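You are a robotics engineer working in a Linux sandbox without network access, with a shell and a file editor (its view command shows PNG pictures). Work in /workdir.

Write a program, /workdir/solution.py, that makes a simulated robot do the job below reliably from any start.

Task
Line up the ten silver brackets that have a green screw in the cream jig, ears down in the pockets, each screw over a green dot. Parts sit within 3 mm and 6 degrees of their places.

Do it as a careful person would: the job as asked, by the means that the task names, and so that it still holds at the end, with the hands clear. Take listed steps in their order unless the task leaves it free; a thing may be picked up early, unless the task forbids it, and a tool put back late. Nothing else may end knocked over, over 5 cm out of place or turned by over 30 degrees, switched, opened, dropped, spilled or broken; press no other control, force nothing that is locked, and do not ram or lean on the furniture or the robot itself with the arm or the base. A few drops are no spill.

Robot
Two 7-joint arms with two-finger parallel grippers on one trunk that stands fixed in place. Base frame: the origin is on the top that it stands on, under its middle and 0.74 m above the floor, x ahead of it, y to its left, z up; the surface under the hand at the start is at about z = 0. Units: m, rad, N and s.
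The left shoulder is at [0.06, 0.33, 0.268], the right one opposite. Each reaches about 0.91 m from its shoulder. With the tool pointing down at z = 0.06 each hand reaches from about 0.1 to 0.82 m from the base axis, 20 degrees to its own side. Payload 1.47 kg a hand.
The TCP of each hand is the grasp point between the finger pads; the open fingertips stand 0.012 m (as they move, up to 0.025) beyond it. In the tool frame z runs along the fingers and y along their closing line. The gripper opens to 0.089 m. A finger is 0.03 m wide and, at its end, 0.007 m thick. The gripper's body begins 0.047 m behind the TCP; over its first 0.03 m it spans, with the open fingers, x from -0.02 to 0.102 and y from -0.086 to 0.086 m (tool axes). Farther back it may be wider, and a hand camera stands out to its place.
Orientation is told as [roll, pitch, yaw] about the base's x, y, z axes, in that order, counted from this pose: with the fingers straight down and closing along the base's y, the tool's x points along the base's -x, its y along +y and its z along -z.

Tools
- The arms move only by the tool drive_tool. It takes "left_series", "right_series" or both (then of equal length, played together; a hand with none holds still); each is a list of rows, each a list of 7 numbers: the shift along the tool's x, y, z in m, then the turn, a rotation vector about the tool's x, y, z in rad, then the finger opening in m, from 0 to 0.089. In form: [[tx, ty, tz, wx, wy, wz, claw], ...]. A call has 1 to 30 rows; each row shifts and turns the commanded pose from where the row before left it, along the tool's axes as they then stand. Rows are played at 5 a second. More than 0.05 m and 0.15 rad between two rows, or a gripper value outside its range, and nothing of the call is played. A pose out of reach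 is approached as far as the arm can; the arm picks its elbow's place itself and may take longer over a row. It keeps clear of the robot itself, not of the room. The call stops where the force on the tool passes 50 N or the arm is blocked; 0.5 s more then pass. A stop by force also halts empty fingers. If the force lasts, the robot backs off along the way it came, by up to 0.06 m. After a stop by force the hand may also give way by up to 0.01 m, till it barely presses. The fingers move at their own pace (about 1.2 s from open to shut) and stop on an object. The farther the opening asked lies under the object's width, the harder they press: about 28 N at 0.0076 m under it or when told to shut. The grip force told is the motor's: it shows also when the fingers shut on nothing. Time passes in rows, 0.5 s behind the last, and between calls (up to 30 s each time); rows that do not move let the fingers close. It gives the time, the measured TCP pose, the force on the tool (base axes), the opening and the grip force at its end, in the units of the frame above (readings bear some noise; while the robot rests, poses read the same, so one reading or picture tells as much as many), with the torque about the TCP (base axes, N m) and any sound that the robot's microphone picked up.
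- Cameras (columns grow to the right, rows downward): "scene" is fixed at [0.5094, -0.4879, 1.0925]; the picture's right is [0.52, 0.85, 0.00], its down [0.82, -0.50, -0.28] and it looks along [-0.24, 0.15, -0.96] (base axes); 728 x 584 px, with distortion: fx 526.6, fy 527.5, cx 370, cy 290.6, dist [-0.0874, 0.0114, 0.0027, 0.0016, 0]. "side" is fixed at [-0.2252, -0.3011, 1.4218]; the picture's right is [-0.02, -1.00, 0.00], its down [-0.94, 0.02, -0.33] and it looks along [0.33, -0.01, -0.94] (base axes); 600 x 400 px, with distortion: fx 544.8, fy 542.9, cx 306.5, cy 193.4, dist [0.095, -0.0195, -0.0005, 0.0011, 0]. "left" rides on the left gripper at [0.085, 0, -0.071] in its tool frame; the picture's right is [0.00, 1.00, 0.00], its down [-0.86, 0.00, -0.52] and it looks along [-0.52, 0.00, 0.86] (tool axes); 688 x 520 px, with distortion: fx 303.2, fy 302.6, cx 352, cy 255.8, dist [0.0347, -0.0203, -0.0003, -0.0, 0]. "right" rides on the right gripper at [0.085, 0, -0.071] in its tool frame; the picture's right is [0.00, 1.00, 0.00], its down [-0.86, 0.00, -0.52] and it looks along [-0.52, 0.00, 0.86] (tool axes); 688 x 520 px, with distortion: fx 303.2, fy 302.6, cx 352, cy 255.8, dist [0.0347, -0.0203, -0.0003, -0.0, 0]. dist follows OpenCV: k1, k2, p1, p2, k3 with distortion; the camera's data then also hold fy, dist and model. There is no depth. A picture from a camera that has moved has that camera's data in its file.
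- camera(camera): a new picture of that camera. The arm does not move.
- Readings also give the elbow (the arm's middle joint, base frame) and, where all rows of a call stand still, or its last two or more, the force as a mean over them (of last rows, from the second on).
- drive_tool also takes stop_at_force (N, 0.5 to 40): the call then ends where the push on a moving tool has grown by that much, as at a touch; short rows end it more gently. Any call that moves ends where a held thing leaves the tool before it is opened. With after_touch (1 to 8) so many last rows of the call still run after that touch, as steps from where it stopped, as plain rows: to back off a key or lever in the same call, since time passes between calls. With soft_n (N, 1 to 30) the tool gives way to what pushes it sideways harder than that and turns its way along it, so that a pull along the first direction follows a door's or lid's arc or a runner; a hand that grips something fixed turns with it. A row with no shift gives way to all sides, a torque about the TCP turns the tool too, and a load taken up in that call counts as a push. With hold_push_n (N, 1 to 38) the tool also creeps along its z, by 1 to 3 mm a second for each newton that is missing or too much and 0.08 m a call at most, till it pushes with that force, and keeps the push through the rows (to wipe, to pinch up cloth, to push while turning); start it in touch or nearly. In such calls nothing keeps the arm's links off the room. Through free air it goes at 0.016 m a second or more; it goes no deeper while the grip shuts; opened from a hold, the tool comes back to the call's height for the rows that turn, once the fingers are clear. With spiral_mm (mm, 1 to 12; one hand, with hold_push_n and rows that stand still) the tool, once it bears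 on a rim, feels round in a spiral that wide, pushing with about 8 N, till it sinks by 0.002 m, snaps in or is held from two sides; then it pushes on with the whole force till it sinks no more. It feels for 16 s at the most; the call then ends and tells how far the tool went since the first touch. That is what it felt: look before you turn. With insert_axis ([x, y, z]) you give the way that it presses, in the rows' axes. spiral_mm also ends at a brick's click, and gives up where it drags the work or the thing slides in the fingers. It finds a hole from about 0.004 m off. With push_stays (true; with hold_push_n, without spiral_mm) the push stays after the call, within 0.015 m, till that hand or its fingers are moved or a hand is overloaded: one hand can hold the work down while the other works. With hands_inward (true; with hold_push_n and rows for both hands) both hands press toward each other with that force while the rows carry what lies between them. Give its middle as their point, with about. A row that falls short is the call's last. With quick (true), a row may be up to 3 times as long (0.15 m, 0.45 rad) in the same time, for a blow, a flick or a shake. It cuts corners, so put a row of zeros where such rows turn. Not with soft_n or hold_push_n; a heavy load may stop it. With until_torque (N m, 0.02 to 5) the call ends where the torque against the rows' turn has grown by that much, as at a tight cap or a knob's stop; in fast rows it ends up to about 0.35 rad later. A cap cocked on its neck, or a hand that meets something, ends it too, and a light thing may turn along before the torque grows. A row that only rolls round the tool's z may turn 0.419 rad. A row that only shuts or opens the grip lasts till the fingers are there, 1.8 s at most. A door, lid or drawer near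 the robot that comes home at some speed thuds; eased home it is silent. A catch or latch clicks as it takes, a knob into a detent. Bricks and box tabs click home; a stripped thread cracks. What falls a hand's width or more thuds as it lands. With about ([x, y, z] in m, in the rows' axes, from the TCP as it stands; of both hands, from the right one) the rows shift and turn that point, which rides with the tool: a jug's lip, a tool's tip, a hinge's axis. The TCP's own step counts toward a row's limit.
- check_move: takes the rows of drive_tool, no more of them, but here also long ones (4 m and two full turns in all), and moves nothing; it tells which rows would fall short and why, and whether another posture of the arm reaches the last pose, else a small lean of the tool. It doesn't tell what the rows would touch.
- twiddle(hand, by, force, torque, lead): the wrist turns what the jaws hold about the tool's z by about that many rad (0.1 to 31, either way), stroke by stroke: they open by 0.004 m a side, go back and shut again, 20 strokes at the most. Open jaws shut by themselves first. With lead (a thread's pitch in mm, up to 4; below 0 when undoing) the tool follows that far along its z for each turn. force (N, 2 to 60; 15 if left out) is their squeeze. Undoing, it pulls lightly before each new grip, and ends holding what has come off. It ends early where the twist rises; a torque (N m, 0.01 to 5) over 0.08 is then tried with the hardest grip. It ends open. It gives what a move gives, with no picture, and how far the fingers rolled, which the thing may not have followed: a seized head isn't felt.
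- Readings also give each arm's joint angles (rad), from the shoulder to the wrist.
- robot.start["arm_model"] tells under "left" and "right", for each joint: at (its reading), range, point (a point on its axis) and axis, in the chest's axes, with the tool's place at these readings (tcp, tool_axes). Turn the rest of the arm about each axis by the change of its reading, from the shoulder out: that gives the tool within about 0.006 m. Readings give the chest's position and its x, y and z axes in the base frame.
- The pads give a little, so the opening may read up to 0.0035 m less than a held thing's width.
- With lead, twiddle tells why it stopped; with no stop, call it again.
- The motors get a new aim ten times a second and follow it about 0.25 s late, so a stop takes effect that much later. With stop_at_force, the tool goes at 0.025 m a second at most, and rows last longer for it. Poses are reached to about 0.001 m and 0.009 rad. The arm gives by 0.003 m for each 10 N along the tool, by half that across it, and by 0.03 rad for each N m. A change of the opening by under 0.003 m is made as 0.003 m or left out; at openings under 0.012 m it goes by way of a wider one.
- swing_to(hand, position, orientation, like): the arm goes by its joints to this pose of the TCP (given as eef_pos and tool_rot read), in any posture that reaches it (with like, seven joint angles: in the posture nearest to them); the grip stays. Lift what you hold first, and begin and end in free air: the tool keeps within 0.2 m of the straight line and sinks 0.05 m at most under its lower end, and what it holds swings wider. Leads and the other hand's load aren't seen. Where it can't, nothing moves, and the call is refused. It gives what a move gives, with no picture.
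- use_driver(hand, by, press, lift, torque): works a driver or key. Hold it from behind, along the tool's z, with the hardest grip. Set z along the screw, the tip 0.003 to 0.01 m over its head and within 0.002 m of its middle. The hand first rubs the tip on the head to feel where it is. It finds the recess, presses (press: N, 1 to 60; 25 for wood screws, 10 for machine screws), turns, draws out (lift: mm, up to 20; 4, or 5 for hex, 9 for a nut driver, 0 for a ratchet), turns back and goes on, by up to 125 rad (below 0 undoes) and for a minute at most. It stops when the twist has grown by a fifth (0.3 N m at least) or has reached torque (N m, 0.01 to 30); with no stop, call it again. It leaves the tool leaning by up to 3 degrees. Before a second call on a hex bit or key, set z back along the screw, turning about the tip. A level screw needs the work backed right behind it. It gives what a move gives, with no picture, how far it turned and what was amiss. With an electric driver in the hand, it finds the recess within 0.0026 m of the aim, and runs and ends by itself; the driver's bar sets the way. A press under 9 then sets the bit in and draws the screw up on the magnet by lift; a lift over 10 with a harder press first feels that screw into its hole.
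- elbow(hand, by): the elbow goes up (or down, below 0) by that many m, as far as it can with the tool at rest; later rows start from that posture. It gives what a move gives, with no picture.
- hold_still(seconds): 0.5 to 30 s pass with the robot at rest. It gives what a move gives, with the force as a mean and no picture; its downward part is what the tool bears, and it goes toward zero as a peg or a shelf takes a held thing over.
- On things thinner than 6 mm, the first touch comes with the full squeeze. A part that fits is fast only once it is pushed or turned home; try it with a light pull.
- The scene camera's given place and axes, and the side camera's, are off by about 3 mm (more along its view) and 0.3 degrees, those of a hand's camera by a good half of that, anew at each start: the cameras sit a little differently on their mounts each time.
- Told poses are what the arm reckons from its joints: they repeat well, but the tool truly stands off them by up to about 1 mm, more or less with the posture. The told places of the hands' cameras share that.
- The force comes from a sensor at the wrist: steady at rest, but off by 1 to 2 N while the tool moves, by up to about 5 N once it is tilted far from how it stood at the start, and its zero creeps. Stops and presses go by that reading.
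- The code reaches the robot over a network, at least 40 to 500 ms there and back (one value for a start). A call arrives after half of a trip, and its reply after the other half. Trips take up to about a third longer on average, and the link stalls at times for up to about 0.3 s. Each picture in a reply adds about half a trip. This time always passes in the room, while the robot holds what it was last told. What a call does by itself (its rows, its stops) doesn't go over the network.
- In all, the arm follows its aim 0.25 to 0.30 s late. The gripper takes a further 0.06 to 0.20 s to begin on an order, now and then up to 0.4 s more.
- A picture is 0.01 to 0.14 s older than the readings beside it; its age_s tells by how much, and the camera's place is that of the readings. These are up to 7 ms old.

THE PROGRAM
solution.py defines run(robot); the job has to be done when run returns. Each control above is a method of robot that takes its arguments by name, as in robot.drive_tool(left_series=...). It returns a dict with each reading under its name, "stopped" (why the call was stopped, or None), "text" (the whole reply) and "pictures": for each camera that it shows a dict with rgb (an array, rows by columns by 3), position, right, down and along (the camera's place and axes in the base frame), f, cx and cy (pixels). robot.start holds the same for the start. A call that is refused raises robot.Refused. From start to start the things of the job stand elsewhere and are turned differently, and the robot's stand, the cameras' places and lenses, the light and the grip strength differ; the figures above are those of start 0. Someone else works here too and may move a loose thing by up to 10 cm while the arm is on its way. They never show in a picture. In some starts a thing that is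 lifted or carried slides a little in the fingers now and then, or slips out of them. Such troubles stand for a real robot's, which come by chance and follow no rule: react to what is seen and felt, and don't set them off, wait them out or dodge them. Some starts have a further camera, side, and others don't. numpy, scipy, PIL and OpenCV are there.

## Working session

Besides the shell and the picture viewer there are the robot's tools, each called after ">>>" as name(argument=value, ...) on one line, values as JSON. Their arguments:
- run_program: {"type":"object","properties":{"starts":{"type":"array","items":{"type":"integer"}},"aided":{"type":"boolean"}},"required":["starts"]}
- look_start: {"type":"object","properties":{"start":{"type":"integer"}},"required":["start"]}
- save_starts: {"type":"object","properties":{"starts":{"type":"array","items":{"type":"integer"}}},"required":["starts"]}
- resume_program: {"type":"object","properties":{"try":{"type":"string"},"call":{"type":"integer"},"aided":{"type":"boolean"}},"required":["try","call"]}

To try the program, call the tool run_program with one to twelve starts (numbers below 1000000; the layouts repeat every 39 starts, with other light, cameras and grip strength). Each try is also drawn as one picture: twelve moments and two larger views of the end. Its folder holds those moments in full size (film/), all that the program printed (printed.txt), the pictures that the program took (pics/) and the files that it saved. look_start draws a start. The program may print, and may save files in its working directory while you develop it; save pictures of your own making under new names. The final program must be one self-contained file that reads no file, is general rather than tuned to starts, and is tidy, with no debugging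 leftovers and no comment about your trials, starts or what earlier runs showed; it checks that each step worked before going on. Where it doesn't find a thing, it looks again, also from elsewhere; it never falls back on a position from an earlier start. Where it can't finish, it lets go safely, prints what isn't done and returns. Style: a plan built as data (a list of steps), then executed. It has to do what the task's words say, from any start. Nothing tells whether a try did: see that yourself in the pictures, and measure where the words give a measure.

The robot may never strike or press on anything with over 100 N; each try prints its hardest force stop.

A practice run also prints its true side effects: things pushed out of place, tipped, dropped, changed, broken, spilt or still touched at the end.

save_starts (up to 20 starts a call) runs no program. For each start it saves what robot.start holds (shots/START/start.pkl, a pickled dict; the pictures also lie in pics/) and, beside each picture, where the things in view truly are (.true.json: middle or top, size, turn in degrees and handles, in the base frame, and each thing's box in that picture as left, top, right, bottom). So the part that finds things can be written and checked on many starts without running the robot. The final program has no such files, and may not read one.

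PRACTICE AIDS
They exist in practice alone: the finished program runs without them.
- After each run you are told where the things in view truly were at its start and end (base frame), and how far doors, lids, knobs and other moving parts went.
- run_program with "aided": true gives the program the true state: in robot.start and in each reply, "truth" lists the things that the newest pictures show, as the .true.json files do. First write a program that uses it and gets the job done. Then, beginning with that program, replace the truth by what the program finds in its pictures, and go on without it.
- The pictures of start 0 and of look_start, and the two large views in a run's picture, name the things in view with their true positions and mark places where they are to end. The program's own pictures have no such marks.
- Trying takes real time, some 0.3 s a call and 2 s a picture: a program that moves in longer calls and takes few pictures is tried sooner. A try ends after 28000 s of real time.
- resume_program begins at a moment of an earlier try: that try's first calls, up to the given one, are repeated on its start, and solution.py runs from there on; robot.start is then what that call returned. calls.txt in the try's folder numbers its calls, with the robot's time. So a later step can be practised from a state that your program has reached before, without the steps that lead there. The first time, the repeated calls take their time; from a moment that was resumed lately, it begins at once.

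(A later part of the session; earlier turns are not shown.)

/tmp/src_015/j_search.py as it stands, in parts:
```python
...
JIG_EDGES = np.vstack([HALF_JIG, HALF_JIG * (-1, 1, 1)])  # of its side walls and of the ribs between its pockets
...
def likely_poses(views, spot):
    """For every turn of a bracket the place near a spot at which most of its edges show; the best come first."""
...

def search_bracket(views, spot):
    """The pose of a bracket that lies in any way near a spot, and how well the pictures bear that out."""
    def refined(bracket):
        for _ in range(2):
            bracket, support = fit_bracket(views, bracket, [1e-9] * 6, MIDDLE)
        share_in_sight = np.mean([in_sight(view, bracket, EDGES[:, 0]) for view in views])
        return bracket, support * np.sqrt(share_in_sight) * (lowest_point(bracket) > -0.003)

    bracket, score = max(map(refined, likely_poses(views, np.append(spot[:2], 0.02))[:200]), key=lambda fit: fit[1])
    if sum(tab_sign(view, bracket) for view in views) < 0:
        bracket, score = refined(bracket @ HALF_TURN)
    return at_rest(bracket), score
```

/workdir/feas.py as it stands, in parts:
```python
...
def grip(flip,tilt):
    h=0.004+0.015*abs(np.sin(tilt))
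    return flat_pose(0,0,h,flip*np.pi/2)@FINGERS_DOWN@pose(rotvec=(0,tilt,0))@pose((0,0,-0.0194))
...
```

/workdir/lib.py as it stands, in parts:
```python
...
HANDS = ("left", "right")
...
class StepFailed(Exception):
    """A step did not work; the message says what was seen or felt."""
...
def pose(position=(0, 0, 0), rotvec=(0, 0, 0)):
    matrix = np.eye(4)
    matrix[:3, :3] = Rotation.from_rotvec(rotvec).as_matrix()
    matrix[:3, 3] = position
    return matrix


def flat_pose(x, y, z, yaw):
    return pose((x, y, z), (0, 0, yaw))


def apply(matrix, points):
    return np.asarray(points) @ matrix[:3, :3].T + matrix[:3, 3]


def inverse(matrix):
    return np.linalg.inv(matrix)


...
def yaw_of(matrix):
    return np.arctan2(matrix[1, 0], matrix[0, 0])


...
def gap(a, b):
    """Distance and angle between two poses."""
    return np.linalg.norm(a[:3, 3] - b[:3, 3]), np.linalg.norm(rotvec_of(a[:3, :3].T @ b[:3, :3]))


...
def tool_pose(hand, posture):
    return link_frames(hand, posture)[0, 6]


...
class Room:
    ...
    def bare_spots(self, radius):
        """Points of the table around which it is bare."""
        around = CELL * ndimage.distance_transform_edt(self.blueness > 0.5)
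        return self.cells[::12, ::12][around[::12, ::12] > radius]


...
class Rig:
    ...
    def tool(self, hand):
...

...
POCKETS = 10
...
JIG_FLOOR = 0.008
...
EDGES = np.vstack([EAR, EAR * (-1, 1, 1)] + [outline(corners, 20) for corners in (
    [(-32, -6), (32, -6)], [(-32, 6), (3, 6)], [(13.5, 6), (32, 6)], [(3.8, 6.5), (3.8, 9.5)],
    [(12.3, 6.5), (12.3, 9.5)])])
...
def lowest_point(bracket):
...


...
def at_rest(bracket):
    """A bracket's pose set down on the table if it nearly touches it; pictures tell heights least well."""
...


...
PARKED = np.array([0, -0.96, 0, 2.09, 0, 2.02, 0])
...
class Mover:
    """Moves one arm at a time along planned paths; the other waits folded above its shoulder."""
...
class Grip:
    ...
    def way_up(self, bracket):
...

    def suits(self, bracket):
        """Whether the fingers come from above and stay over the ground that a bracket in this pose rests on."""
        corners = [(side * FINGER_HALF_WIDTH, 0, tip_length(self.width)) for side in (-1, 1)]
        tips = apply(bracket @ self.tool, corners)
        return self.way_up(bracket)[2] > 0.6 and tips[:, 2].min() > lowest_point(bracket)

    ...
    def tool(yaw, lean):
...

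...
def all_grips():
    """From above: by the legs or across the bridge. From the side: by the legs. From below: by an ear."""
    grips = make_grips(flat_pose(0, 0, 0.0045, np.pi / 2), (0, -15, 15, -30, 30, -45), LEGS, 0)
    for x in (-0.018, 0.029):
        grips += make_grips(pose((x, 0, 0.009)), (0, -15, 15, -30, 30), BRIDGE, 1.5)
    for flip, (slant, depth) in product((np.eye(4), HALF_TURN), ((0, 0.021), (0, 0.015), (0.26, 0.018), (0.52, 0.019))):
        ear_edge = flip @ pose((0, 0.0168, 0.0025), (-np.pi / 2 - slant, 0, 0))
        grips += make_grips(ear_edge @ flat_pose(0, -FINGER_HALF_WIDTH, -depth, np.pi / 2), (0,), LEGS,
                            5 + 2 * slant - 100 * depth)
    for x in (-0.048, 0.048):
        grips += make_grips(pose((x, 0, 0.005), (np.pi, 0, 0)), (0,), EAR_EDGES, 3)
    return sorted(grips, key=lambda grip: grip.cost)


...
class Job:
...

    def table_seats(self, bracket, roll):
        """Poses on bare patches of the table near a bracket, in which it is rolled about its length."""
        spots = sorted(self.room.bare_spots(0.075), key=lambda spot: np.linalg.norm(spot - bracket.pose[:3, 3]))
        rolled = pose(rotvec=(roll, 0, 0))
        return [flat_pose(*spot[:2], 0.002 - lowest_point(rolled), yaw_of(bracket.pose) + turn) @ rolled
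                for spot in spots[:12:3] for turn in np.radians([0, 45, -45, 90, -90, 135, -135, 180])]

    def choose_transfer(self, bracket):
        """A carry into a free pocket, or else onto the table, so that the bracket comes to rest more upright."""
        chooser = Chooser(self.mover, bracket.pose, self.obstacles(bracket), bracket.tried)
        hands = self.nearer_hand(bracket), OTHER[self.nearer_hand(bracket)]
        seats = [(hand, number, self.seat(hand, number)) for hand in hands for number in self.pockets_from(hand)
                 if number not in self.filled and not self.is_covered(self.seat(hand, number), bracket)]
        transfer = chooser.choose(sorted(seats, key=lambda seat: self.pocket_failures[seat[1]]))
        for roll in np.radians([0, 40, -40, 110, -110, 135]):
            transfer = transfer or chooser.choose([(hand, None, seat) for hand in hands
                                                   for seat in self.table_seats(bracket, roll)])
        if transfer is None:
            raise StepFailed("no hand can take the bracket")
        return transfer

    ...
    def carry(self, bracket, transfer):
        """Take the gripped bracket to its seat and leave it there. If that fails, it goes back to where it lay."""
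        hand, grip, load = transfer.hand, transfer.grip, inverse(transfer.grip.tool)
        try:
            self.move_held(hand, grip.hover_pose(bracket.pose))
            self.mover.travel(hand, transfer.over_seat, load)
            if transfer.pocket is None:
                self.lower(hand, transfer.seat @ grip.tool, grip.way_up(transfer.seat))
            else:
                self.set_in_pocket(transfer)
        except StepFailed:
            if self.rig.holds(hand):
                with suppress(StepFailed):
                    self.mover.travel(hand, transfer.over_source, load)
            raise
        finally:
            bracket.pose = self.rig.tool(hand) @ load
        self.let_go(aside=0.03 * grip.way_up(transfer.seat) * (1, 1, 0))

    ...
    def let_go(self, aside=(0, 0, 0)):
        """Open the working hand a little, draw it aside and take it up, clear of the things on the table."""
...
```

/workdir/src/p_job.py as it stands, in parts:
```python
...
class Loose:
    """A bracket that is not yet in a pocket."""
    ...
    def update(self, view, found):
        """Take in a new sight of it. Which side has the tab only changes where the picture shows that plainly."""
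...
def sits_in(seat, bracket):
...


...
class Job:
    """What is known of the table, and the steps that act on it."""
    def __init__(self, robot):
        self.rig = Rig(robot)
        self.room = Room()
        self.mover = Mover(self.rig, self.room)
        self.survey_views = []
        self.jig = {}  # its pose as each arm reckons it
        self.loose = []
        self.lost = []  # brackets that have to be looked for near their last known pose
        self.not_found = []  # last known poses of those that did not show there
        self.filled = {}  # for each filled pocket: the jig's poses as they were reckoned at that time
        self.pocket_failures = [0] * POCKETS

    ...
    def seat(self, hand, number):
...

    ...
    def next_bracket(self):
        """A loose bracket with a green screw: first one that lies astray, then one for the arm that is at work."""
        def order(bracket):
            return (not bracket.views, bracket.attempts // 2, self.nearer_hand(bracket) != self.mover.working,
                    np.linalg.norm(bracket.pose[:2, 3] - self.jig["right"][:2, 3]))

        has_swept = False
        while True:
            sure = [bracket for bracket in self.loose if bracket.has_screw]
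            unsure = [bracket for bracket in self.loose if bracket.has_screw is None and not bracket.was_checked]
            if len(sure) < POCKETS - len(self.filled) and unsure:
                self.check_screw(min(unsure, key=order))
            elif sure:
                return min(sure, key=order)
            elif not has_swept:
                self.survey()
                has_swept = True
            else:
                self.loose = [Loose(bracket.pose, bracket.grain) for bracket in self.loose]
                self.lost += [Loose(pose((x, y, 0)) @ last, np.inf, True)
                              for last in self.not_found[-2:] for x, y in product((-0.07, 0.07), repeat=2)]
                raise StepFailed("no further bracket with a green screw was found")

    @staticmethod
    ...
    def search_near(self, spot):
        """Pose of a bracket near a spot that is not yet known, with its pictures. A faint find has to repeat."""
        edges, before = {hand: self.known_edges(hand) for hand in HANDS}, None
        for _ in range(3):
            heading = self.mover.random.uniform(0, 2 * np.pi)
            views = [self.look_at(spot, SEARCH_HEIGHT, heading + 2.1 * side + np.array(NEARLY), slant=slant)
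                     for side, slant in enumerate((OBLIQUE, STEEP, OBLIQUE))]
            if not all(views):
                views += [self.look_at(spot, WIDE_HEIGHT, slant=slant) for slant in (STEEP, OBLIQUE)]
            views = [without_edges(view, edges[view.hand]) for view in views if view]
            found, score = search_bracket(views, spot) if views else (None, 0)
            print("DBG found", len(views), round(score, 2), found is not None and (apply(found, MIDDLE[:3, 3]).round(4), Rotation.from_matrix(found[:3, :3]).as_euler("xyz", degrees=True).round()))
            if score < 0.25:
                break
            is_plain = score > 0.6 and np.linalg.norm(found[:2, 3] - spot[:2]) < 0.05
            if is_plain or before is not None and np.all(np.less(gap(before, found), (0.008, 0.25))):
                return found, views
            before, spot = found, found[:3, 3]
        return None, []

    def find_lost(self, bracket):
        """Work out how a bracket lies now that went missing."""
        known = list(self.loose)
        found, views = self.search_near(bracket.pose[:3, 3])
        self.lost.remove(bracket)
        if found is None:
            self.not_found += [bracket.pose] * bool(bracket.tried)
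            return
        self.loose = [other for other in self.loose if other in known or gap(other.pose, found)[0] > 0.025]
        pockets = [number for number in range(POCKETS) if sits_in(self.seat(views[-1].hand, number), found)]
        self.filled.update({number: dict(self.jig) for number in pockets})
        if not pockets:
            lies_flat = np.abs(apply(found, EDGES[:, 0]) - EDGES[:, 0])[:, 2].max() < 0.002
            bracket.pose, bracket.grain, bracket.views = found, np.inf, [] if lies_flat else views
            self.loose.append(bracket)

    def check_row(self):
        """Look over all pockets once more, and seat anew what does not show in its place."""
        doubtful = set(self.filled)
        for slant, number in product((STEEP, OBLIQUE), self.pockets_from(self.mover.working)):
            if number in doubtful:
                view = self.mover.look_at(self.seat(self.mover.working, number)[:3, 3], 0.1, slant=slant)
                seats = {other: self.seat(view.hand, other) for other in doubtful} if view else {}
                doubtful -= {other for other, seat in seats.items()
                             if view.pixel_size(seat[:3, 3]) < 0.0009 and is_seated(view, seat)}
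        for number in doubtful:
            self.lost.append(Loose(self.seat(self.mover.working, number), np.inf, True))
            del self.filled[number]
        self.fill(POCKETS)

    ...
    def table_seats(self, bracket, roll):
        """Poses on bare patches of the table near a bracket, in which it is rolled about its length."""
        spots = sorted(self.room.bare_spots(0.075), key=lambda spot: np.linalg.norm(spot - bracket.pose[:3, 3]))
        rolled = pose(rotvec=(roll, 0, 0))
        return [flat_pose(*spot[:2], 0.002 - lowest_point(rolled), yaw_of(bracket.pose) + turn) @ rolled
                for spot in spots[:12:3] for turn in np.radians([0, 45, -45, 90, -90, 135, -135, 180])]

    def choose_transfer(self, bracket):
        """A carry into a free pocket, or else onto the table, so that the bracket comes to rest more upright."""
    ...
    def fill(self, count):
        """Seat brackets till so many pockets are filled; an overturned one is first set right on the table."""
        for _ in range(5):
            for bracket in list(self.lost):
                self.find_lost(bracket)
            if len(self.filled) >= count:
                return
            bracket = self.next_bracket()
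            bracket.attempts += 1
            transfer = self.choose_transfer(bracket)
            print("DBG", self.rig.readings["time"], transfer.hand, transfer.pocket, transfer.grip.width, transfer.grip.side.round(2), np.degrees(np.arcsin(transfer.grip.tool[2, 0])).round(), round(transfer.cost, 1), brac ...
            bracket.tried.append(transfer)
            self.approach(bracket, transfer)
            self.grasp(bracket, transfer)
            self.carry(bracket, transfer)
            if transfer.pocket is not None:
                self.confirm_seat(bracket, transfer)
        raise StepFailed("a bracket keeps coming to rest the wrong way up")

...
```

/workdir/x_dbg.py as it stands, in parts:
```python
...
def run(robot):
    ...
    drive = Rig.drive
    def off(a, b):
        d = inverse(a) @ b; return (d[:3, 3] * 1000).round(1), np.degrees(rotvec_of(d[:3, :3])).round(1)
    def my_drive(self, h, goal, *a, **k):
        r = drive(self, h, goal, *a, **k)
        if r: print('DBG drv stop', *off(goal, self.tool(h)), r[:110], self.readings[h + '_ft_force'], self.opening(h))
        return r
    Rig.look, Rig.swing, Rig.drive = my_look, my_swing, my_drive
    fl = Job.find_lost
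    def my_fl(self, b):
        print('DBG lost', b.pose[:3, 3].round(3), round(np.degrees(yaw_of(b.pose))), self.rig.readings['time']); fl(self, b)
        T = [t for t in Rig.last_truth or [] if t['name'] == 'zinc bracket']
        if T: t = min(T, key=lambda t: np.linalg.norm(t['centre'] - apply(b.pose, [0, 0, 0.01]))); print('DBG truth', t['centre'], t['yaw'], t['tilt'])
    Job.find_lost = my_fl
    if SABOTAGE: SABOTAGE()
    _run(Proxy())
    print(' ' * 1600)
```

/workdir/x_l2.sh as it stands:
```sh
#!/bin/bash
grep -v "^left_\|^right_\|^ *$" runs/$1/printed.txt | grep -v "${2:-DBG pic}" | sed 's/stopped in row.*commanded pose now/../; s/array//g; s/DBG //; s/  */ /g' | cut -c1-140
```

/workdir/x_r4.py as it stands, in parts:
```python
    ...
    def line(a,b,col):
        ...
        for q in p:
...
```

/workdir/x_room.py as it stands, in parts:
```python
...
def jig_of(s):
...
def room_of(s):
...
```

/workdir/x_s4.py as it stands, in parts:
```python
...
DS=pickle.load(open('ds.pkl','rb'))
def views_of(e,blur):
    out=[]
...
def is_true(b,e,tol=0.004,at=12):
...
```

```bash
cd /workdir; ./x_l2.sh 016_start7 "DBG pic\|DBG seat\|DBG swing" | sed -n 110,175p
```

```text
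1309.6 right None 0.0335 [ 0. -0. -1.] -0.0 5.2 [-0.058 -0.605] [ 0.04 -0.6 0.02] [135. 0. -94.]
hover 0.94 [-0.058 -0.6051 0.0208] -94.4 0.0001 0.0 True
grip 0.0006 0.0327 24.5 [-0.5, 0.6, -0.5]
lost [ 0.04 -0.6 0.02] -95 1352.4
found 3 0.54 (([ 0.0381, -0.5997, 0.0116]), ([121., -1., -93.]))
found 3 0.56 (([ 0.038 , -0.5998, 0.0113]), ([122., 0., -94.]))
truth [0.037, -0.6, 0.01] -94.0 120
1398.9 right None 0.066 [0. 1. 0.] -90.0 4.0 [ 0.046 -0.6 ] [ 0.16 -0.66 0.018] [110. 0. -94.]
hover 0.57 [ 0.0467 -0.6003 0.0159] -93.4 0.0008 0.01 True
grip 0.0001 0.0672 24.4 [-0.6, 0.9, -0.6]
lost [ 0.16 -0.659 0.018] -94 1441.7
found 3 0.55 (([ 0.1544, -0.6606, 0.0112]), ([122., -0., -94.]))
found 3 0.61 (([ 0.1548, -0.6607, 0.0111]), ([122., -0., -94.]))
truth [0.154, -0.661, 0.01] -95.0 120
1488.0 right None 0.066 [ 0. 0.97 -0.26] 75.0 4.3 [ 0.163 -0.661] [ 0.28 -0.66 0.018] [110. 0. -94.]
hover 0.59 [ 0.1631 -0.6614 0.0151] -94.5 0.0014 0.0 True
grip -0.0001 0.0672 24.7 [-0.8, 0.7, 0.1]
lost [ 0.281 -0.66 0.018] -94 1529.7
found 3 0.17 (([ 0.354 , -0.5708, 0.0188]), ([34., 1., -8.]))
truth [0.274, -0.657, 0.114] 60.0 115
seat bracket 10 of 10: no further bracket with a green screw was found
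lost [-0.042 -0.547 0.016] 78 1623.1
found 3 0.0 (([-0.1295, -0.4719, 0.0195]), ([-130., 14., -104.]))
truth [-0.046, -0.543, 0.114] 44.0 115
lost [-0.042 -0.407 0.016] 78 1642.7
found 2 0.41 (([-0.125 , -0.4581, 0.0273]), ([122., 9., 96.]))
found 3 0.28 (([-0.1509, -0.3774, 0.0322]), ([-70., 15., 95.]))
found 3 0.2 (([-0.1486, -0.3394, 0.0139]), ([-175., -5., -87.]))
truth [-0.143, -0.371, 0.114] 12.0 116
lost [ 0.098 -0.547 0.016] 78 1738.0
found 3 0.5 (([ 0.1462, -0.4724, 0.0182]), ([-134., 12., 94.]))
found 3 0.28 (([ 0.242 , -0.5245, 0.0148]), ([114., 3., 177.]))
found 3 0.31 (([ 0.1988, -0.5029, 0.0219]), ([ 100., 8., -179.]))
truth [0.2, -0.486, 0.018] 0.0 0
lost [ 0.098 -0.407 0.016] 78 1850.8
found 0 0 False
truth [0.199, -0.406, 0.018] 0.0 0
lost [ 0.211 -0.73 0.018] -94 1850.8
found 3 0.37 (([ 0.1977, -0.8223, 0.0288]), ([110., -4., 179.]))
found 0 0 False
truth [0.213, -0.736, 0.113] -154.0 116
lost [ 0.211 -0.59 0.018] -94 1886.9
found 3 0.18 (([ 0.2025, -0.5195, 0.0176]), ([-175., -1., -180.]))
truth [0.207, -0.586, 0.113] 32.0 116
lost [ 0.351 -0.73 0.018] -94 1919.2
found 3 0.27 (([ 0.3945, -0.8188, 0.0296]), ([128., 1., -0.]))
found 0 0 False
truth [0.35, -0.723, 0.143] -180.0 116
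lost [ 0.351 -0.59 0.018] -94 1959.1
found 3 0.23 (([ 0.3545, -0.5568, 0.0184]), ([ 16., -5., 172.]))
truth [0.35, -0.585, 0.113] 2.0 116
seat bracket 10 of 10: no further bracket with a green screw was found
lost [-0.042 -0.547 0.016] 78 2069.0
found 3 0.33 (([-0.1322, -0.6168, 0.0132]), ([128., 3., 92.]))
found 3 0.24 (([-0.1456, -0.6645, 0.019 ]), ([119., 1., -90.]))
truth [-0.142, -0.61, 0.112] 17.0 116
lost [-0.042 -0.407 0.016] 78 2121.4
found 4 0.27 (([-0.1289, -0.453 , 0.0252]), ([121., 18., 101.]))
found 3 0.24 (([-0.1466, -0.5096, 0.0267]), ([156., -2., -89.]))
truth [-0.143, -0.45, 0.112] 67.0 116
lost [ 0.098 -0.547 0.016] 78 2213.7
found 3 0.35 (([ 0.1503, -0.4579, 0.0129]), ([176., 3., 88.]))
found 3 0.27 (([ 0.1556, -0.5193, 0.0147]), ([ 129., -6., -179.]))
found 3 0.0 (([ 0.2443, -0.5232, 0.0188]), ([ 115., 8., -179.]))
truth [0.154, -0.533, 0.112] 159.0 116
lost [ 0.098 -0.407 0.016] 78 2324.2
```

View /workdir/runs/016_start7/film.png

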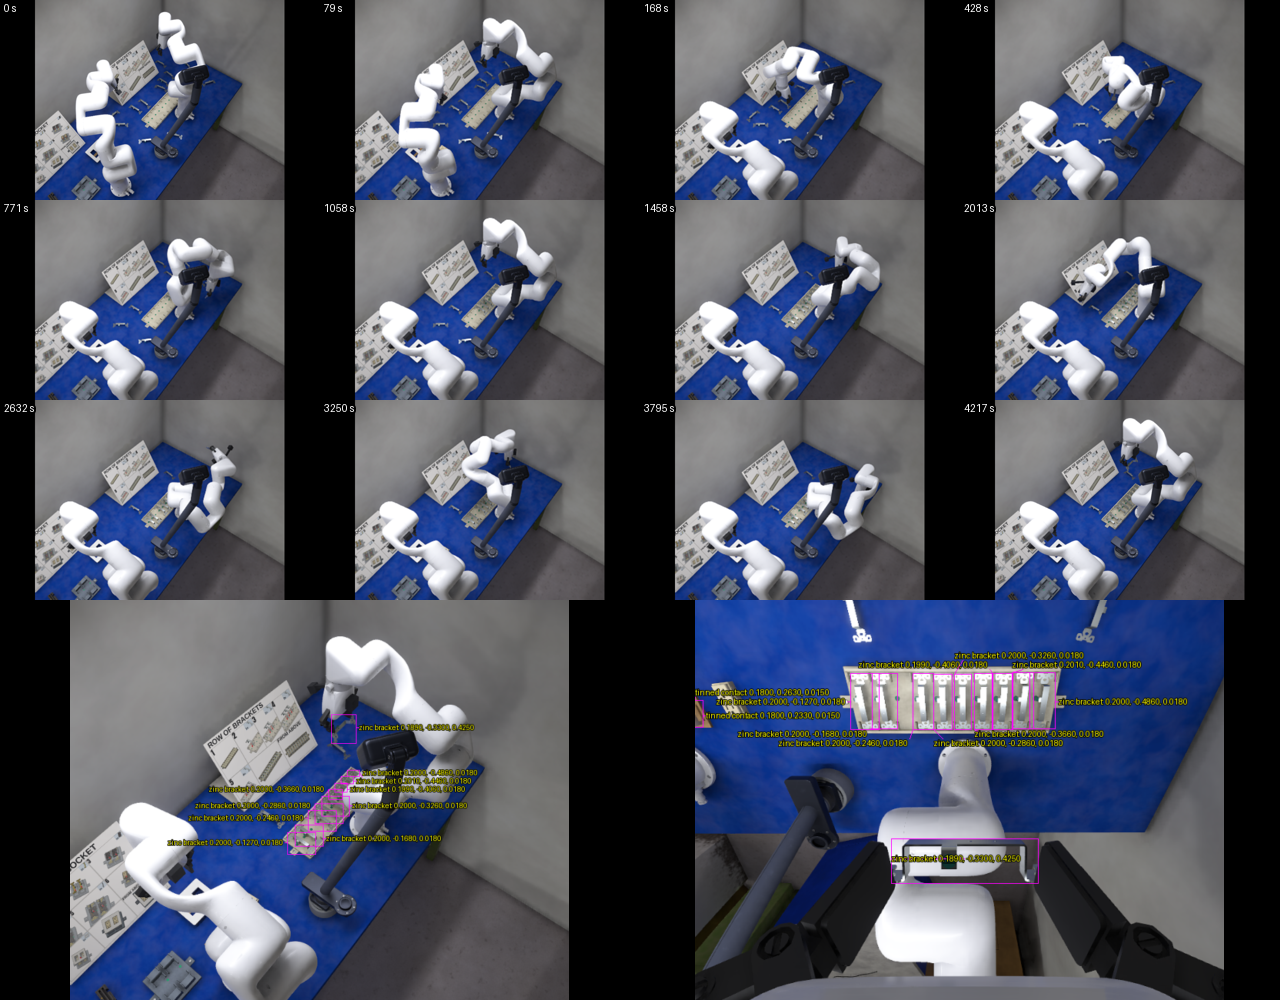

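```bash
cd /workdir; cat x_choose.py; python3 - <<'EOF'
def sub(path, old, new, count=1):
    s=open(path).read(); assert old in s, (path, old); open(path,'w').write(s.replace(old,new,count))
G='src/n_grips.py'
sub(G,'((0, 0.021), (0, 0.015), (0.26, 0.018), (0.52, 0.019))','((0, 0.021), (0.26, 0.018), (0.52, 0.019))')
sub(G,'return self.way_up(bracket)[2] > 0.6 and','return self.way_up(bracket)[2] > 0.53 and')
sub(G,'''    def suits(self''','''    def way_aside(self, bracket):
        """The level step that takes the open fingers away from the ears of a bracket that lies rolled over."""
        return 0.03 * np.sign(self.tool[2, 3]) * bracket[:3, 2] * (1, 1, 0)

    def suits(self''')
P='src/p_job.py'
sub(P,'self.let_go(aside=0.03 * grip.way_up(transfer.seat) * (1, 1, 0))','self.let_go(grip.way_aside(transfer.seat))')
sub(P,'''    def table_seats(self, bracket, roll):
        """Poses on bare patches of the table near a bracket, in which it is rolled about its length."""
        spots = sorted(self.room.bare_spots(0.075), key=lambda spot: np.linalg.norm(spot - bracket.pose[:3, 3]))
''','''    def table_seats(self, hand, bracket, roll):
        """Poses on bare patches of the table in front of an arm, in which a bracket is rolled about its length."""
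        handy = tool_pose(hand, PARKED)[:3, 3] + (0.18, 0, 0)
        spots = sorted(self.room.bare_spots(0.075), key=lambda spot: np.linalg.norm(spot - handy))
''')
sub(P,'self.table_seats(bracket, roll)','self.table_seats(hand, bracket, roll)')
sub(P,'[0, 40, -40, 110, -110, 135]','[0, 48, -48, 120, -120, 135]')
EOF
./build.sh x_dbg.py; python3 -c "
from lib import *
print(tool_pose('left',PARKED).round(3))"
```

```text
from x_room import *
import sys,collections
cnt=collections.Counter()
for s in map(int,sys.argv[1:]):
    rig,room=room_of(s); jx,jy=jig_of(s); jig=flat_pose(jx,jy-0.007,JIG_FLOOR,0); mv=Mover(rig,room)
    # truth-like leaflet for planning tests
    lf=[t for t in truth(s) if t['name']=='leaflet' and abs(t['centre'][1]-jy)<0.3]
    if lf: c=lf[0]['centre']; room.leaflets=np.array([[c[0]-0.1,c[1]-0.215,c[1]+0.215],[c[0]-0.1,jy+0.56,jy+1.0]])
    B=[flat_pose(*t['centre'][:2],0,np.radians(t['yaw'])) for t in truth(s) if t['name']=='zinc bracket']
    bare=[flat_pose(*t['centre'][:2],0,np.radians(t['yaw'])) for t in truth(s) if 'bare' in t['name']]
    B.sort(key=lambda b:(b[1,3]<0,np.linalg.norm(b[:2,3]-jig[:2,3]))); free=list(range(10)); Q={h:PARKED for h in HANDS}; rig.posture=lambda h:Q[h]
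    t0=time.time(); line=[]
    while B:
        b=B.pop(0); obs=np.vstack([apply(o,EDGES[:,0]) for o in B+bare]+[room.clutter()]); ch=Chooser(mv,b,obs,[]); t1=time.time()
        best=ch.choose([(h,n,pocket_pose(jig,n)) for h in (HANDS if b[1,3]>0 else HANDS[::-1]) for n in (free[::-1] if h=='left' else free)]); t1=time.time()-t1
        if not best: line.append(f'NONE{b[:2,3].round(2)}'); continue
        h=best.hand; free.remove(best.pocket); g=best.grip
        if mv.working!=h: Q[h]=PARKED
        mv.working=h
        r1=mv.planner(h,g.opening).route(Q[h],best.over_source,mv.random)
        if not r1: print("noroute",b[:2,3],Q[h].round(2),best.over_source.round(2),mv.planner(h,g.opening).clearances(best.over_source[None]).round(2),mv.planner(h,g.opening).clearances(Q[h][None]).round(2),[bool(mv.planner(h,g.opening).route(q,best.over_source,mv.random)) for q in (Q[h],Q[h],PARKED,PARKED)])
        pl=mv.planner(h,g.width,inverse(g.tool)); r2=pl.route(best.over_source,best.over_seat,mv.random); Q[h]=best.over_seat
        zmax=max((link_frames(h,between(a,c))[:,6]@pl.load)[:,2,3].max() for a,c in zip(r2,r2[1:])) if r2 else -1
        lean=int(round(np.degrees(np.arcsin(g.tool[2,0]))))
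        line.append(f"{h[0]}{best.pocket}{'A' if g.width>.05 else 'B'}{lean or ''}:{best.cost:.1f}"+(f'[{len(r1) if r1 else "X"}]' if not r1 or len(r1)>3 else '')+(f'(z{zmax:.2f}@{b[0,3]:.2f},{b[1,3]:.2f})' if not 0<zmax<0.065 else '')+(f'<{t1:.0f}s>' if t1>8 else ''))
    print(s,round(jx,2),round(jy,2),' '.join(line),round(time.time()-t0),flush=True)
[[ 1.     0.    -0.008  0.201]
 [ 0.    -1.     0.     0.33 ]
 [-0.008  0.    -1.     0.448]
 [ 0.     0.     0.     1.   ]]
```

```bash
cd /workdir; sed -i 's/        handy = tool_pose(hand, PARKED)\[:3, 3\] + (0.18, 0, 0)/        handy = (0.38, 0.33 if hand == "left" else -0.33, 0)/' src/p_job.py; ./build.sh x_dbg.py; cat > x_turn.py <<'EOF'
from x_room import *
import sys
rng=np.random.default_rng(int(sys.argv[1]))
for s in map(int,sys.argv[1:]):
    rig,room=room_of(s); jx,jy=jig_of(s); jig=flat_pose(jx,jy-0.007,JIG_FLOOR,0)
    job=Job.__new__(Job); job.rig,job.room,job.mover=rig,room,Mover(rig,room); job.jig=dict.fromkeys(HANDS,jig); job.loose=[]; job.filled={}; job.pocket_failures=[0]*10; rig.posture=lambda h:PARKED
    for roll in (120,-96,180,120,117,123):
        R=pose(rotvec=(np.radians(roll),0,0)); sp=room.bare_spots(0.06); sp=sp[(np.abs(sp[:,0]-jx)<0.2)&(np.abs(sp[:,1]-jy)<0.35)]; p=sp[rng.integers(len(sp))]
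        B=at_rest(flat_pose(*p[:2],0.001-lowest_point(R),rng.uniform(-3,3))@R); line=f'{s} roll {roll} at {p[:2].round(2)} yaw {np.degrees(yaw_of(B)):.0f}:'
        for k in range(3):
            t=time.time()
            try: T=job.choose_transfer(Loose(B,0,True))
            except StepFailed as e: line+=f' NONE {time.time()-t:.0f}s'; break
            r=round(np.degrees(Rotation.from_matrix(T.seat[:3,:3]).as_euler('xyz')[0])); line+=f' -> {T.hand[0]} {T.grip.side.round(2)} {r}@{T.seat[:2,3].round(2)} c{T.cost:.0f} {time.time()-t:.0f}s'
            if abs(r)<60: break
            R=pose(rotvec=(np.radians(120 if r>0 else -96),0,0)); B=at_rest(flat_pose(*T.seat[:2,3],0.001-lowest_point(R),yaw_of(T.seat))@R)
        print(line,flush=True)
EOF
export OMP_NUM_THREADS=1; (python3 x_turn.py 7 1 3 > /tmp/t1.txt 2>&1 &); timeout 550 python3 x_turn.py 12 16 5; sleep 5; cat /tmp/t1.txt
```

```text
12 roll 120 at [0.46 0.24] yaw 154: -> l [ 0.    0.97 -0.26] 48@[0.64 0.36] c6 0s
12 roll -96 at [ 0.16 -0.  ] yaw -107: -> r [ 0. -1.  0.] -48@[ 0.34 -0.42] c4 1s
12 roll 180 at [ 0.16 -0.  ] yaw -52: -> r [ 0. -0. -1.] 135@[ 0.34 -0.42] c6 0s -> r [ 0.    0.87 -0.5 ] 120@[ 0.34 -0.42] c5 0s -> r [ 0.    0.87 -0.5 ] 120@[ 0.34 -0.42] c5 0s
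12 roll 120 at [ 0.16 -0.  ] yaw -93: NONE 0s
12 roll 117 at [0.46 0.24] yaw -132: -> l [ 0.    0.97 -0.26] 48@[0.64 0.36] c6 1s
12 roll 123 at [0.46 0.24] yaw 136: -> l [ 0.    0.97 -0.26] 48@[0.64 0.36] c6 1s
16 roll 120 at [ 0.1  -0.06] yaw -171: NONE 0s
16 roll -96 at [ 0.46 -0.12] yaw 14: -> r [ 0. -1.  0.] -48@[ 0.46 -0.12] c4 0s
16 roll 180 at [ 0.16 -0.66] yaw -83: -> r [ 0. -0. -1.] 135@[ 0.46 -0.12] c6 1s -> r [ 0.    0.97 -0.26] 48@[ 0.46 -0.12] c6 0s
16 roll 120 at [ 0.1  -0.18] yaw -29: NONE 0s
16 roll 117 at [ 0.1  -0.06] yaw -11: -> r [ 0.    0.97 -0.26] 48@[ 0.46 -0.12] c8 1s
16 roll 123 at [ 0.16 -0.66] yaw 147: -> r [ 0.    0.97 -0.26] 48@[ 0.46 -0.12] c6 0s
5 roll 120 at [ 0.16 -0.06] yaw -107: -> r [ 0.    0.87 -0.5 ] 120@[ 0.46 -0.24] c6 0s -> r [ 0.    0.97 -0.26] 48@[ 0.46 -0.24] c7 0s
5 roll -96 at [ 0.16 -0.06] yaw 59: -> r [ 0.   -0.97 -0.26] -120@[ 0.46 -0.24] c5 1s -> r [ 0. -1.  0.] -48@[ 0.46 -0.24] c4 0s
5 roll 180 at [0.34 0.18] yaw 145: -> l [ 0. -0. -1.] 135@[0.64 0.24] c6 0s -> l [ 0.    0.87 -0.5 ] 120@[0.64 0.24] c8 0s -> l [ 0.    0.87 -0.5 ] 120@[0.64 0.24] c8 0s
5 roll 120 at [ 0.46 -0.24] yaw 131: -> r [ 0.    0.97 -0.26] 120@[ 0.46 -0.24] c5 1s -> r [ 0.    0.97 -0.26] 120@[ 0.46 -0.24] c5 1s -> r [ 0.    0.97 -0.26] 120@[ 0.46 -0.24] c5 1s
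5 roll 117 at [ 0.16 -0.06] yaw 150: -> r [ 0.    0.97 -0.26] 48@[ 0.46 -0.24] c7 0s
5 roll 123 at [ 0.16 -0.24] yaw 51: NONE 0s
7 roll 120 at [ 0.34 -0.3 ] yaw 43: -> r [ 0.    0.97 -0.26] 48@[ 0.34 -0.66] c7 0s
7 roll -96 at [ 0.34 -0.3 ] yaw 137: -> r [ 0. -1.  0.] -48@[ 0.34 -0.66] c4 0s
7 roll 180 at [ 0.34 -0.3 ] yaw 95: -> r [ 0. -0. -1.] 135@[ 0.34 -0.66] c5 0s -> r [ 0.    0.97 -0.26] 48@[ 0.34 -0.66] c6 0s
7 roll 120 at [ 0.34 -0.3 ] yaw -94: -> r [ 0.    0.97 -0.26] 48@[ 0.34 -0.66] c6 0s
7 roll 117 at [ 0.34 -0.3 ] yaw -69: -> r [ 0.    0.97 -0.26] 48@[ 0.34 -0.66] c6 1s
7 roll 123 at [ 0.34 -0.3 ] yaw 128: -> r [ 0.    0.97 -0.26] 120@[ 0.34 -0.66] c5 2s -> r [ 0.    0.97 -0.26] 48@[ 0.34 -0.66] c7 0s
1 roll 120 at [ 0.34 -0.3 ] yaw 110: -> r [ 0.    0.97 -0.26] 48@[ 0.28 -0.36] c6 0s
1 roll -96 at [ 0.16 -0.06] yaw 102: -> r [ 0. -1.  0.] -48@[ 0.28 -0.36] c5 1s
1 roll 180 at [ 0.16 -0.06] yaw -68: -> r [ 0. -0. -1.] 135@[ 0.28 -0.36] c6 0s -> r [ 0.    0.97 -0.26] 48@[ 0.28 -0.36] c8 1s
1 roll 120 at [ 0.22 -0.3 ] yaw -76: -> r [ 0.    0.87 -0.5 ] 120@[ 0.28 -0.36] c7 0s -> r [ 0.    0.97 -0.26] 48@[ 0.28 -0.36] c7 1s
1 roll 117 at [ 0.28 -0.3 ] yaw -19: -> r [ 0.    0.97 -0.26] 48@[ 0.28 -0.36] c6 0s
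1 roll 123 at [ 0.22 -0.3 ] yaw 2: NONE 1s
3 roll 120 at [ 0.16 -0.  ] yaw 170: -> r [ 0.    0.97 -0.26] 48@[ 0.22 -0.54] c6 1s
3 roll -96 at [ 0.16 -0.  ] yaw 101: -> r [ 0.   -0.87 -0.5 ] -120@[ 0.22 -0.54] c6 3s -> r [ 0. -1.  0.] -48@[ 0.22 -0.54] c7 1s
3 roll 180 at [0.16 0.12] yaw 168: -> l [ 0. -0. -1.] 135@[0.22 0.24] c5 1s -> l [ 0.    0.97 -0.26] 48@[0.22 0.24] c7 0s
3 roll 120 at [0.16 0.06] yaw -98: -> l [ 0.    0.87 -0.5 ] 120@[0.22 0.24] c7 0s -> l [ 0.    0.87 -0.5 ] 120@[0.22 0.24] c5 0s -> l [ 0.    0.87 -0.5 ] 120@[0.22 0.24] c5 0s
3 roll 117 at [0.16 0.24] yaw 39: -> l [ 0.    0.97 -0.26] 48@[0.22 0.24] c6 0s
3 roll 123 at [ 0.1  -0.06] yaw -157: NONE 0s
```

```bash
cd /workdir; python3 - <<'EOF'
def sub(path, old, new, count=1):
    s=open(path).read(); assert old in s, (path, old); open(path,'w').write(s.replace(old,new,count))
J='src/j_search.py'
sub(J,'''def search_bracket(views, spot):''','''def sinks_in(bracket, jig):
    """Whether a bracket in this pose would reach into the table, the jig's floor or its side walls."""
    points = apply(bracket, EDGES[:, 0])
    x, y = np.abs(apply(inverse(jig), points)[:, :2]).T
    ground = ((x < 0.06) & (y < 0.2)) * (JIG_FLOOR + 0.009 * (x > 0.058))
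    return (points[:, 2] < ground - 0.003).any()


def search_bracket(views, spot, jig):''')
sub(J,'(lowest_point(bracket) > -0.003)','(not sinks_in(bracket, jig))')
P='src/p_job.py'
sub(P,'search_bracket(views, spot) if views','search_bracket(views, spot, self.jig[views[-1].hand]) if views')
sub(P,'[0, 45, -45, 90, -90, 135, -135, 180]','[90, -90, 45, -45, 0, 135, -135, 180]')
sub(P,'''                self.lost += [Loose(pose((x, y, 0)) @ last, np.inf, True)
                              for last in self.not_found[-2:] for x, y in product((-0.07, 0.07), repeat=2)]
                raise StepFailed("no further bracket with a green screw was found")
''','''                self.search_wider()
                raise StepFailed("no further bracket with a green screw was in sight")
''')
s=open(P).read()
a=s.index('    def find_lost'); b=s.index('    def check_row')
s=s[:a]+'''    def find_again(self, bracket):
        """Work out how a bracket lies now that went missing; returns whether it was found."""
        known = list(self.loose)
        found, views = self.search_near(bracket.pose[:3, 3])
        if found is None:
            return False
        self.loose = [other for other in self.loose if other in known or gap(other.pose, found)[0] > 0.025]
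        pockets = [number for number in range(POCKETS) if sits_in(self.seat(views[-1].hand, number), found)]
        self.filled.update({number: dict(self.jig) for number in pockets})
        if not pockets:
            lies_flat = np.abs(apply(found, EDGES[:, 0]) - EDGES[:, 0])[:, 2].max() < 0.002
            bracket.pose, bracket.grain, bracket.views = found, np.inf, [] if lies_flat else views
            self.loose.append(bracket)
        return True

    def find_lost(self):
        while self.lost:
            if not self.find_again(self.lost[-1]) and self.lost[-1].tried:
                self.not_found.append(self.lost[-1])
            self.lost.pop()

    def search_wider(self):
        """Search all around the places where brackets went missing and did not show, the latest first."""
        for bracket, x, y in product(self.not_found[::-1], (-0.07, 0.07), (-0.07, 0.07)):
            if self.find_again(replace(bracket, pose=pose((x, y, 0)) @ bracket.pose)):
                self.not_found.remove(bracket)
                return

'''+s[b:]
open(P,'w').write(s)
sub(P,'''            for bracket in list(self.lost):
                self.find_lost(bracket)
''','''            self.find_lost()
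''')
sub(P,'# last known poses of those that did not show there','# those that did not show there')
sub('x_dbg.py','fl = Job.find_lost','fl = Job.find_again')
sub('x_dbg.py',"self.rig.readings['time']); fl(self, b)","self.rig.readings['time']); r = fl(self, b)")
sub('x_dbg.py',"t['yaw'], t['tilt'])\n    Job.find_lost = my_fl","t['yaw'], t['tilt'])\n        return r\n    Job.find_again = my_fl")
EOF
./build.sh x_dbg.py
cat > x_s7.py <<'EOF'
from x_s4 import *
for e in DS[int(sys.argv[1])::2]:
    V=views_of(e,0); P=e['edges'][-1][:len(JIG_EDGES)]; R=Rotation.align_vectors(P-P.mean(0),JIG_EDGES-JIG_EDGES.mean(0))[0]; jig=pose(P.mean(0)-R.apply(JIG_EDGES.mean(0)),R.as_rotvec())
    F=[refined(V,b) for b in likely_poses(V,e['spot'])[:200]]; line=[]
    for G in (F,[(b,s*(not sinks_in(b,jig))) for b,s in F]):
        line.append(f"T{max([s for b,s in G if is_true(b,e)]+[0]):.2f} F{max([s for b,s in G if not is_true(b,e,0.008,30)]+[0]):.2f}")
    print(e['name'],e['targets'][0]['tilt'],' | '.join(line),end='; ',flush=True)
EOF
export OMP_NUM_THREADS=1; (python3 x_s7.py 0 > /tmp/s6a.txt &) ; python3 x_s7.py 1 > /tmp/s6b.txt; sleep 20; cat /tmp/s6a.txt /tmp/s6b.txt
```

```text
4_1:19 142 T0.78 F0.61 | T0.78 F0.61; 4_1:34 120 T0.00 F0.17 | T0.00 F0.17; 4_7:22 166 T0.66 F0.26 | T0.66 F0.26; 4_7:36 5 T0.79 F0.39 | T0.79 F0.39; 4_7:58 4 T0.67 F0.36 | T0.67 F0.32; 4_12:46 5 T0.55 F0.22 | T0.55 F0.22; 4_12:75 5 T0.62 F0.34 | T0.62 F0.27; 4_12:92 5 T0.67 F0.35 | T0.67 F0.35; 4_16:24 180 T0.87 F0.49 | T0.87 F0.49; 4_16:39 120 T0.49 F0.26 | T0.22 F0.24; 4_16:56 14 T0.77 F0.38 | T0.77 F0.38; 4_16:66 5 T0.66 F0.36 | T0.66 F0.32; 3_11:30 168 T0.73 F0.49 | T0.73 F0.49; 3_12:26 64 T0.45 F0.29 | T0.45 F0.29; 3_12:34 7 T0.70 F0.29 | T0.70 F0.29; 3_13:25 180 T0.74 F0.44 | T0.74 F0.44; 3_15:26 9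 T0.57 F0.44 | T0.57 F0.36; 3_15:34 5 T0.85 F0.33 | T0.85 F0.33; 4_1:23 96 T0.42 F0.33 | T0.42 F0.33; 4_1:47 180 T0.76 F0.50 | T0.76 F0.50; 4_7:26 180 T0.90 F0.62 | T0.90 F0.62; 4_7:48 4 T0.64 F0.37 | T0.64 F0.24; 4_12:36 5 T0.56 F0.26 | T0.56 F0.26; 4_12:54 120 T0.31 F0.34 | T0.31 F0.34; 4_12:78 5 T0.58 F0.28 | T0.58 F0.25; 4_12:95 5 T0.66 F0.27 | T0.66 F0.26; 4_16:35 120 T0.60 F0.36 | T0.60 F0.25; 4_16:49 120 T0.56 F0.28 | T0.56 F0.24; 4_16:59 120 T0.61 F0.34 | T0.61 F0.28; 3_11:26 138 T0.75 F0.51 | T0.75 F0.51; 3_11:38 10 T0.73 F0.31 | T0.73 F0.27; 3_12:30 5 T0.82 F0.39 | T0.82 F0.31; 3_12:38 5 T0.70 F0.27 | T0.70 F0.25; 3_13:37 90 T0.36 F0.26 | T0.36 F0.26; 3_15:30 0 T0.73 F0.38 | T0.73 F0.26; 3_15:38 5 T0.80 F0.36 | T0.80 F0.31; 
```

```bash
cd /workdir; sed -i 's/ground - 0.003).any()/ground - 0.004).any()/' src/j_search.py; cat x_dbg.py x_drop2.py > /tmp/x.py; ./build.sh /tmp/x.py
```

```text
(no output)
```

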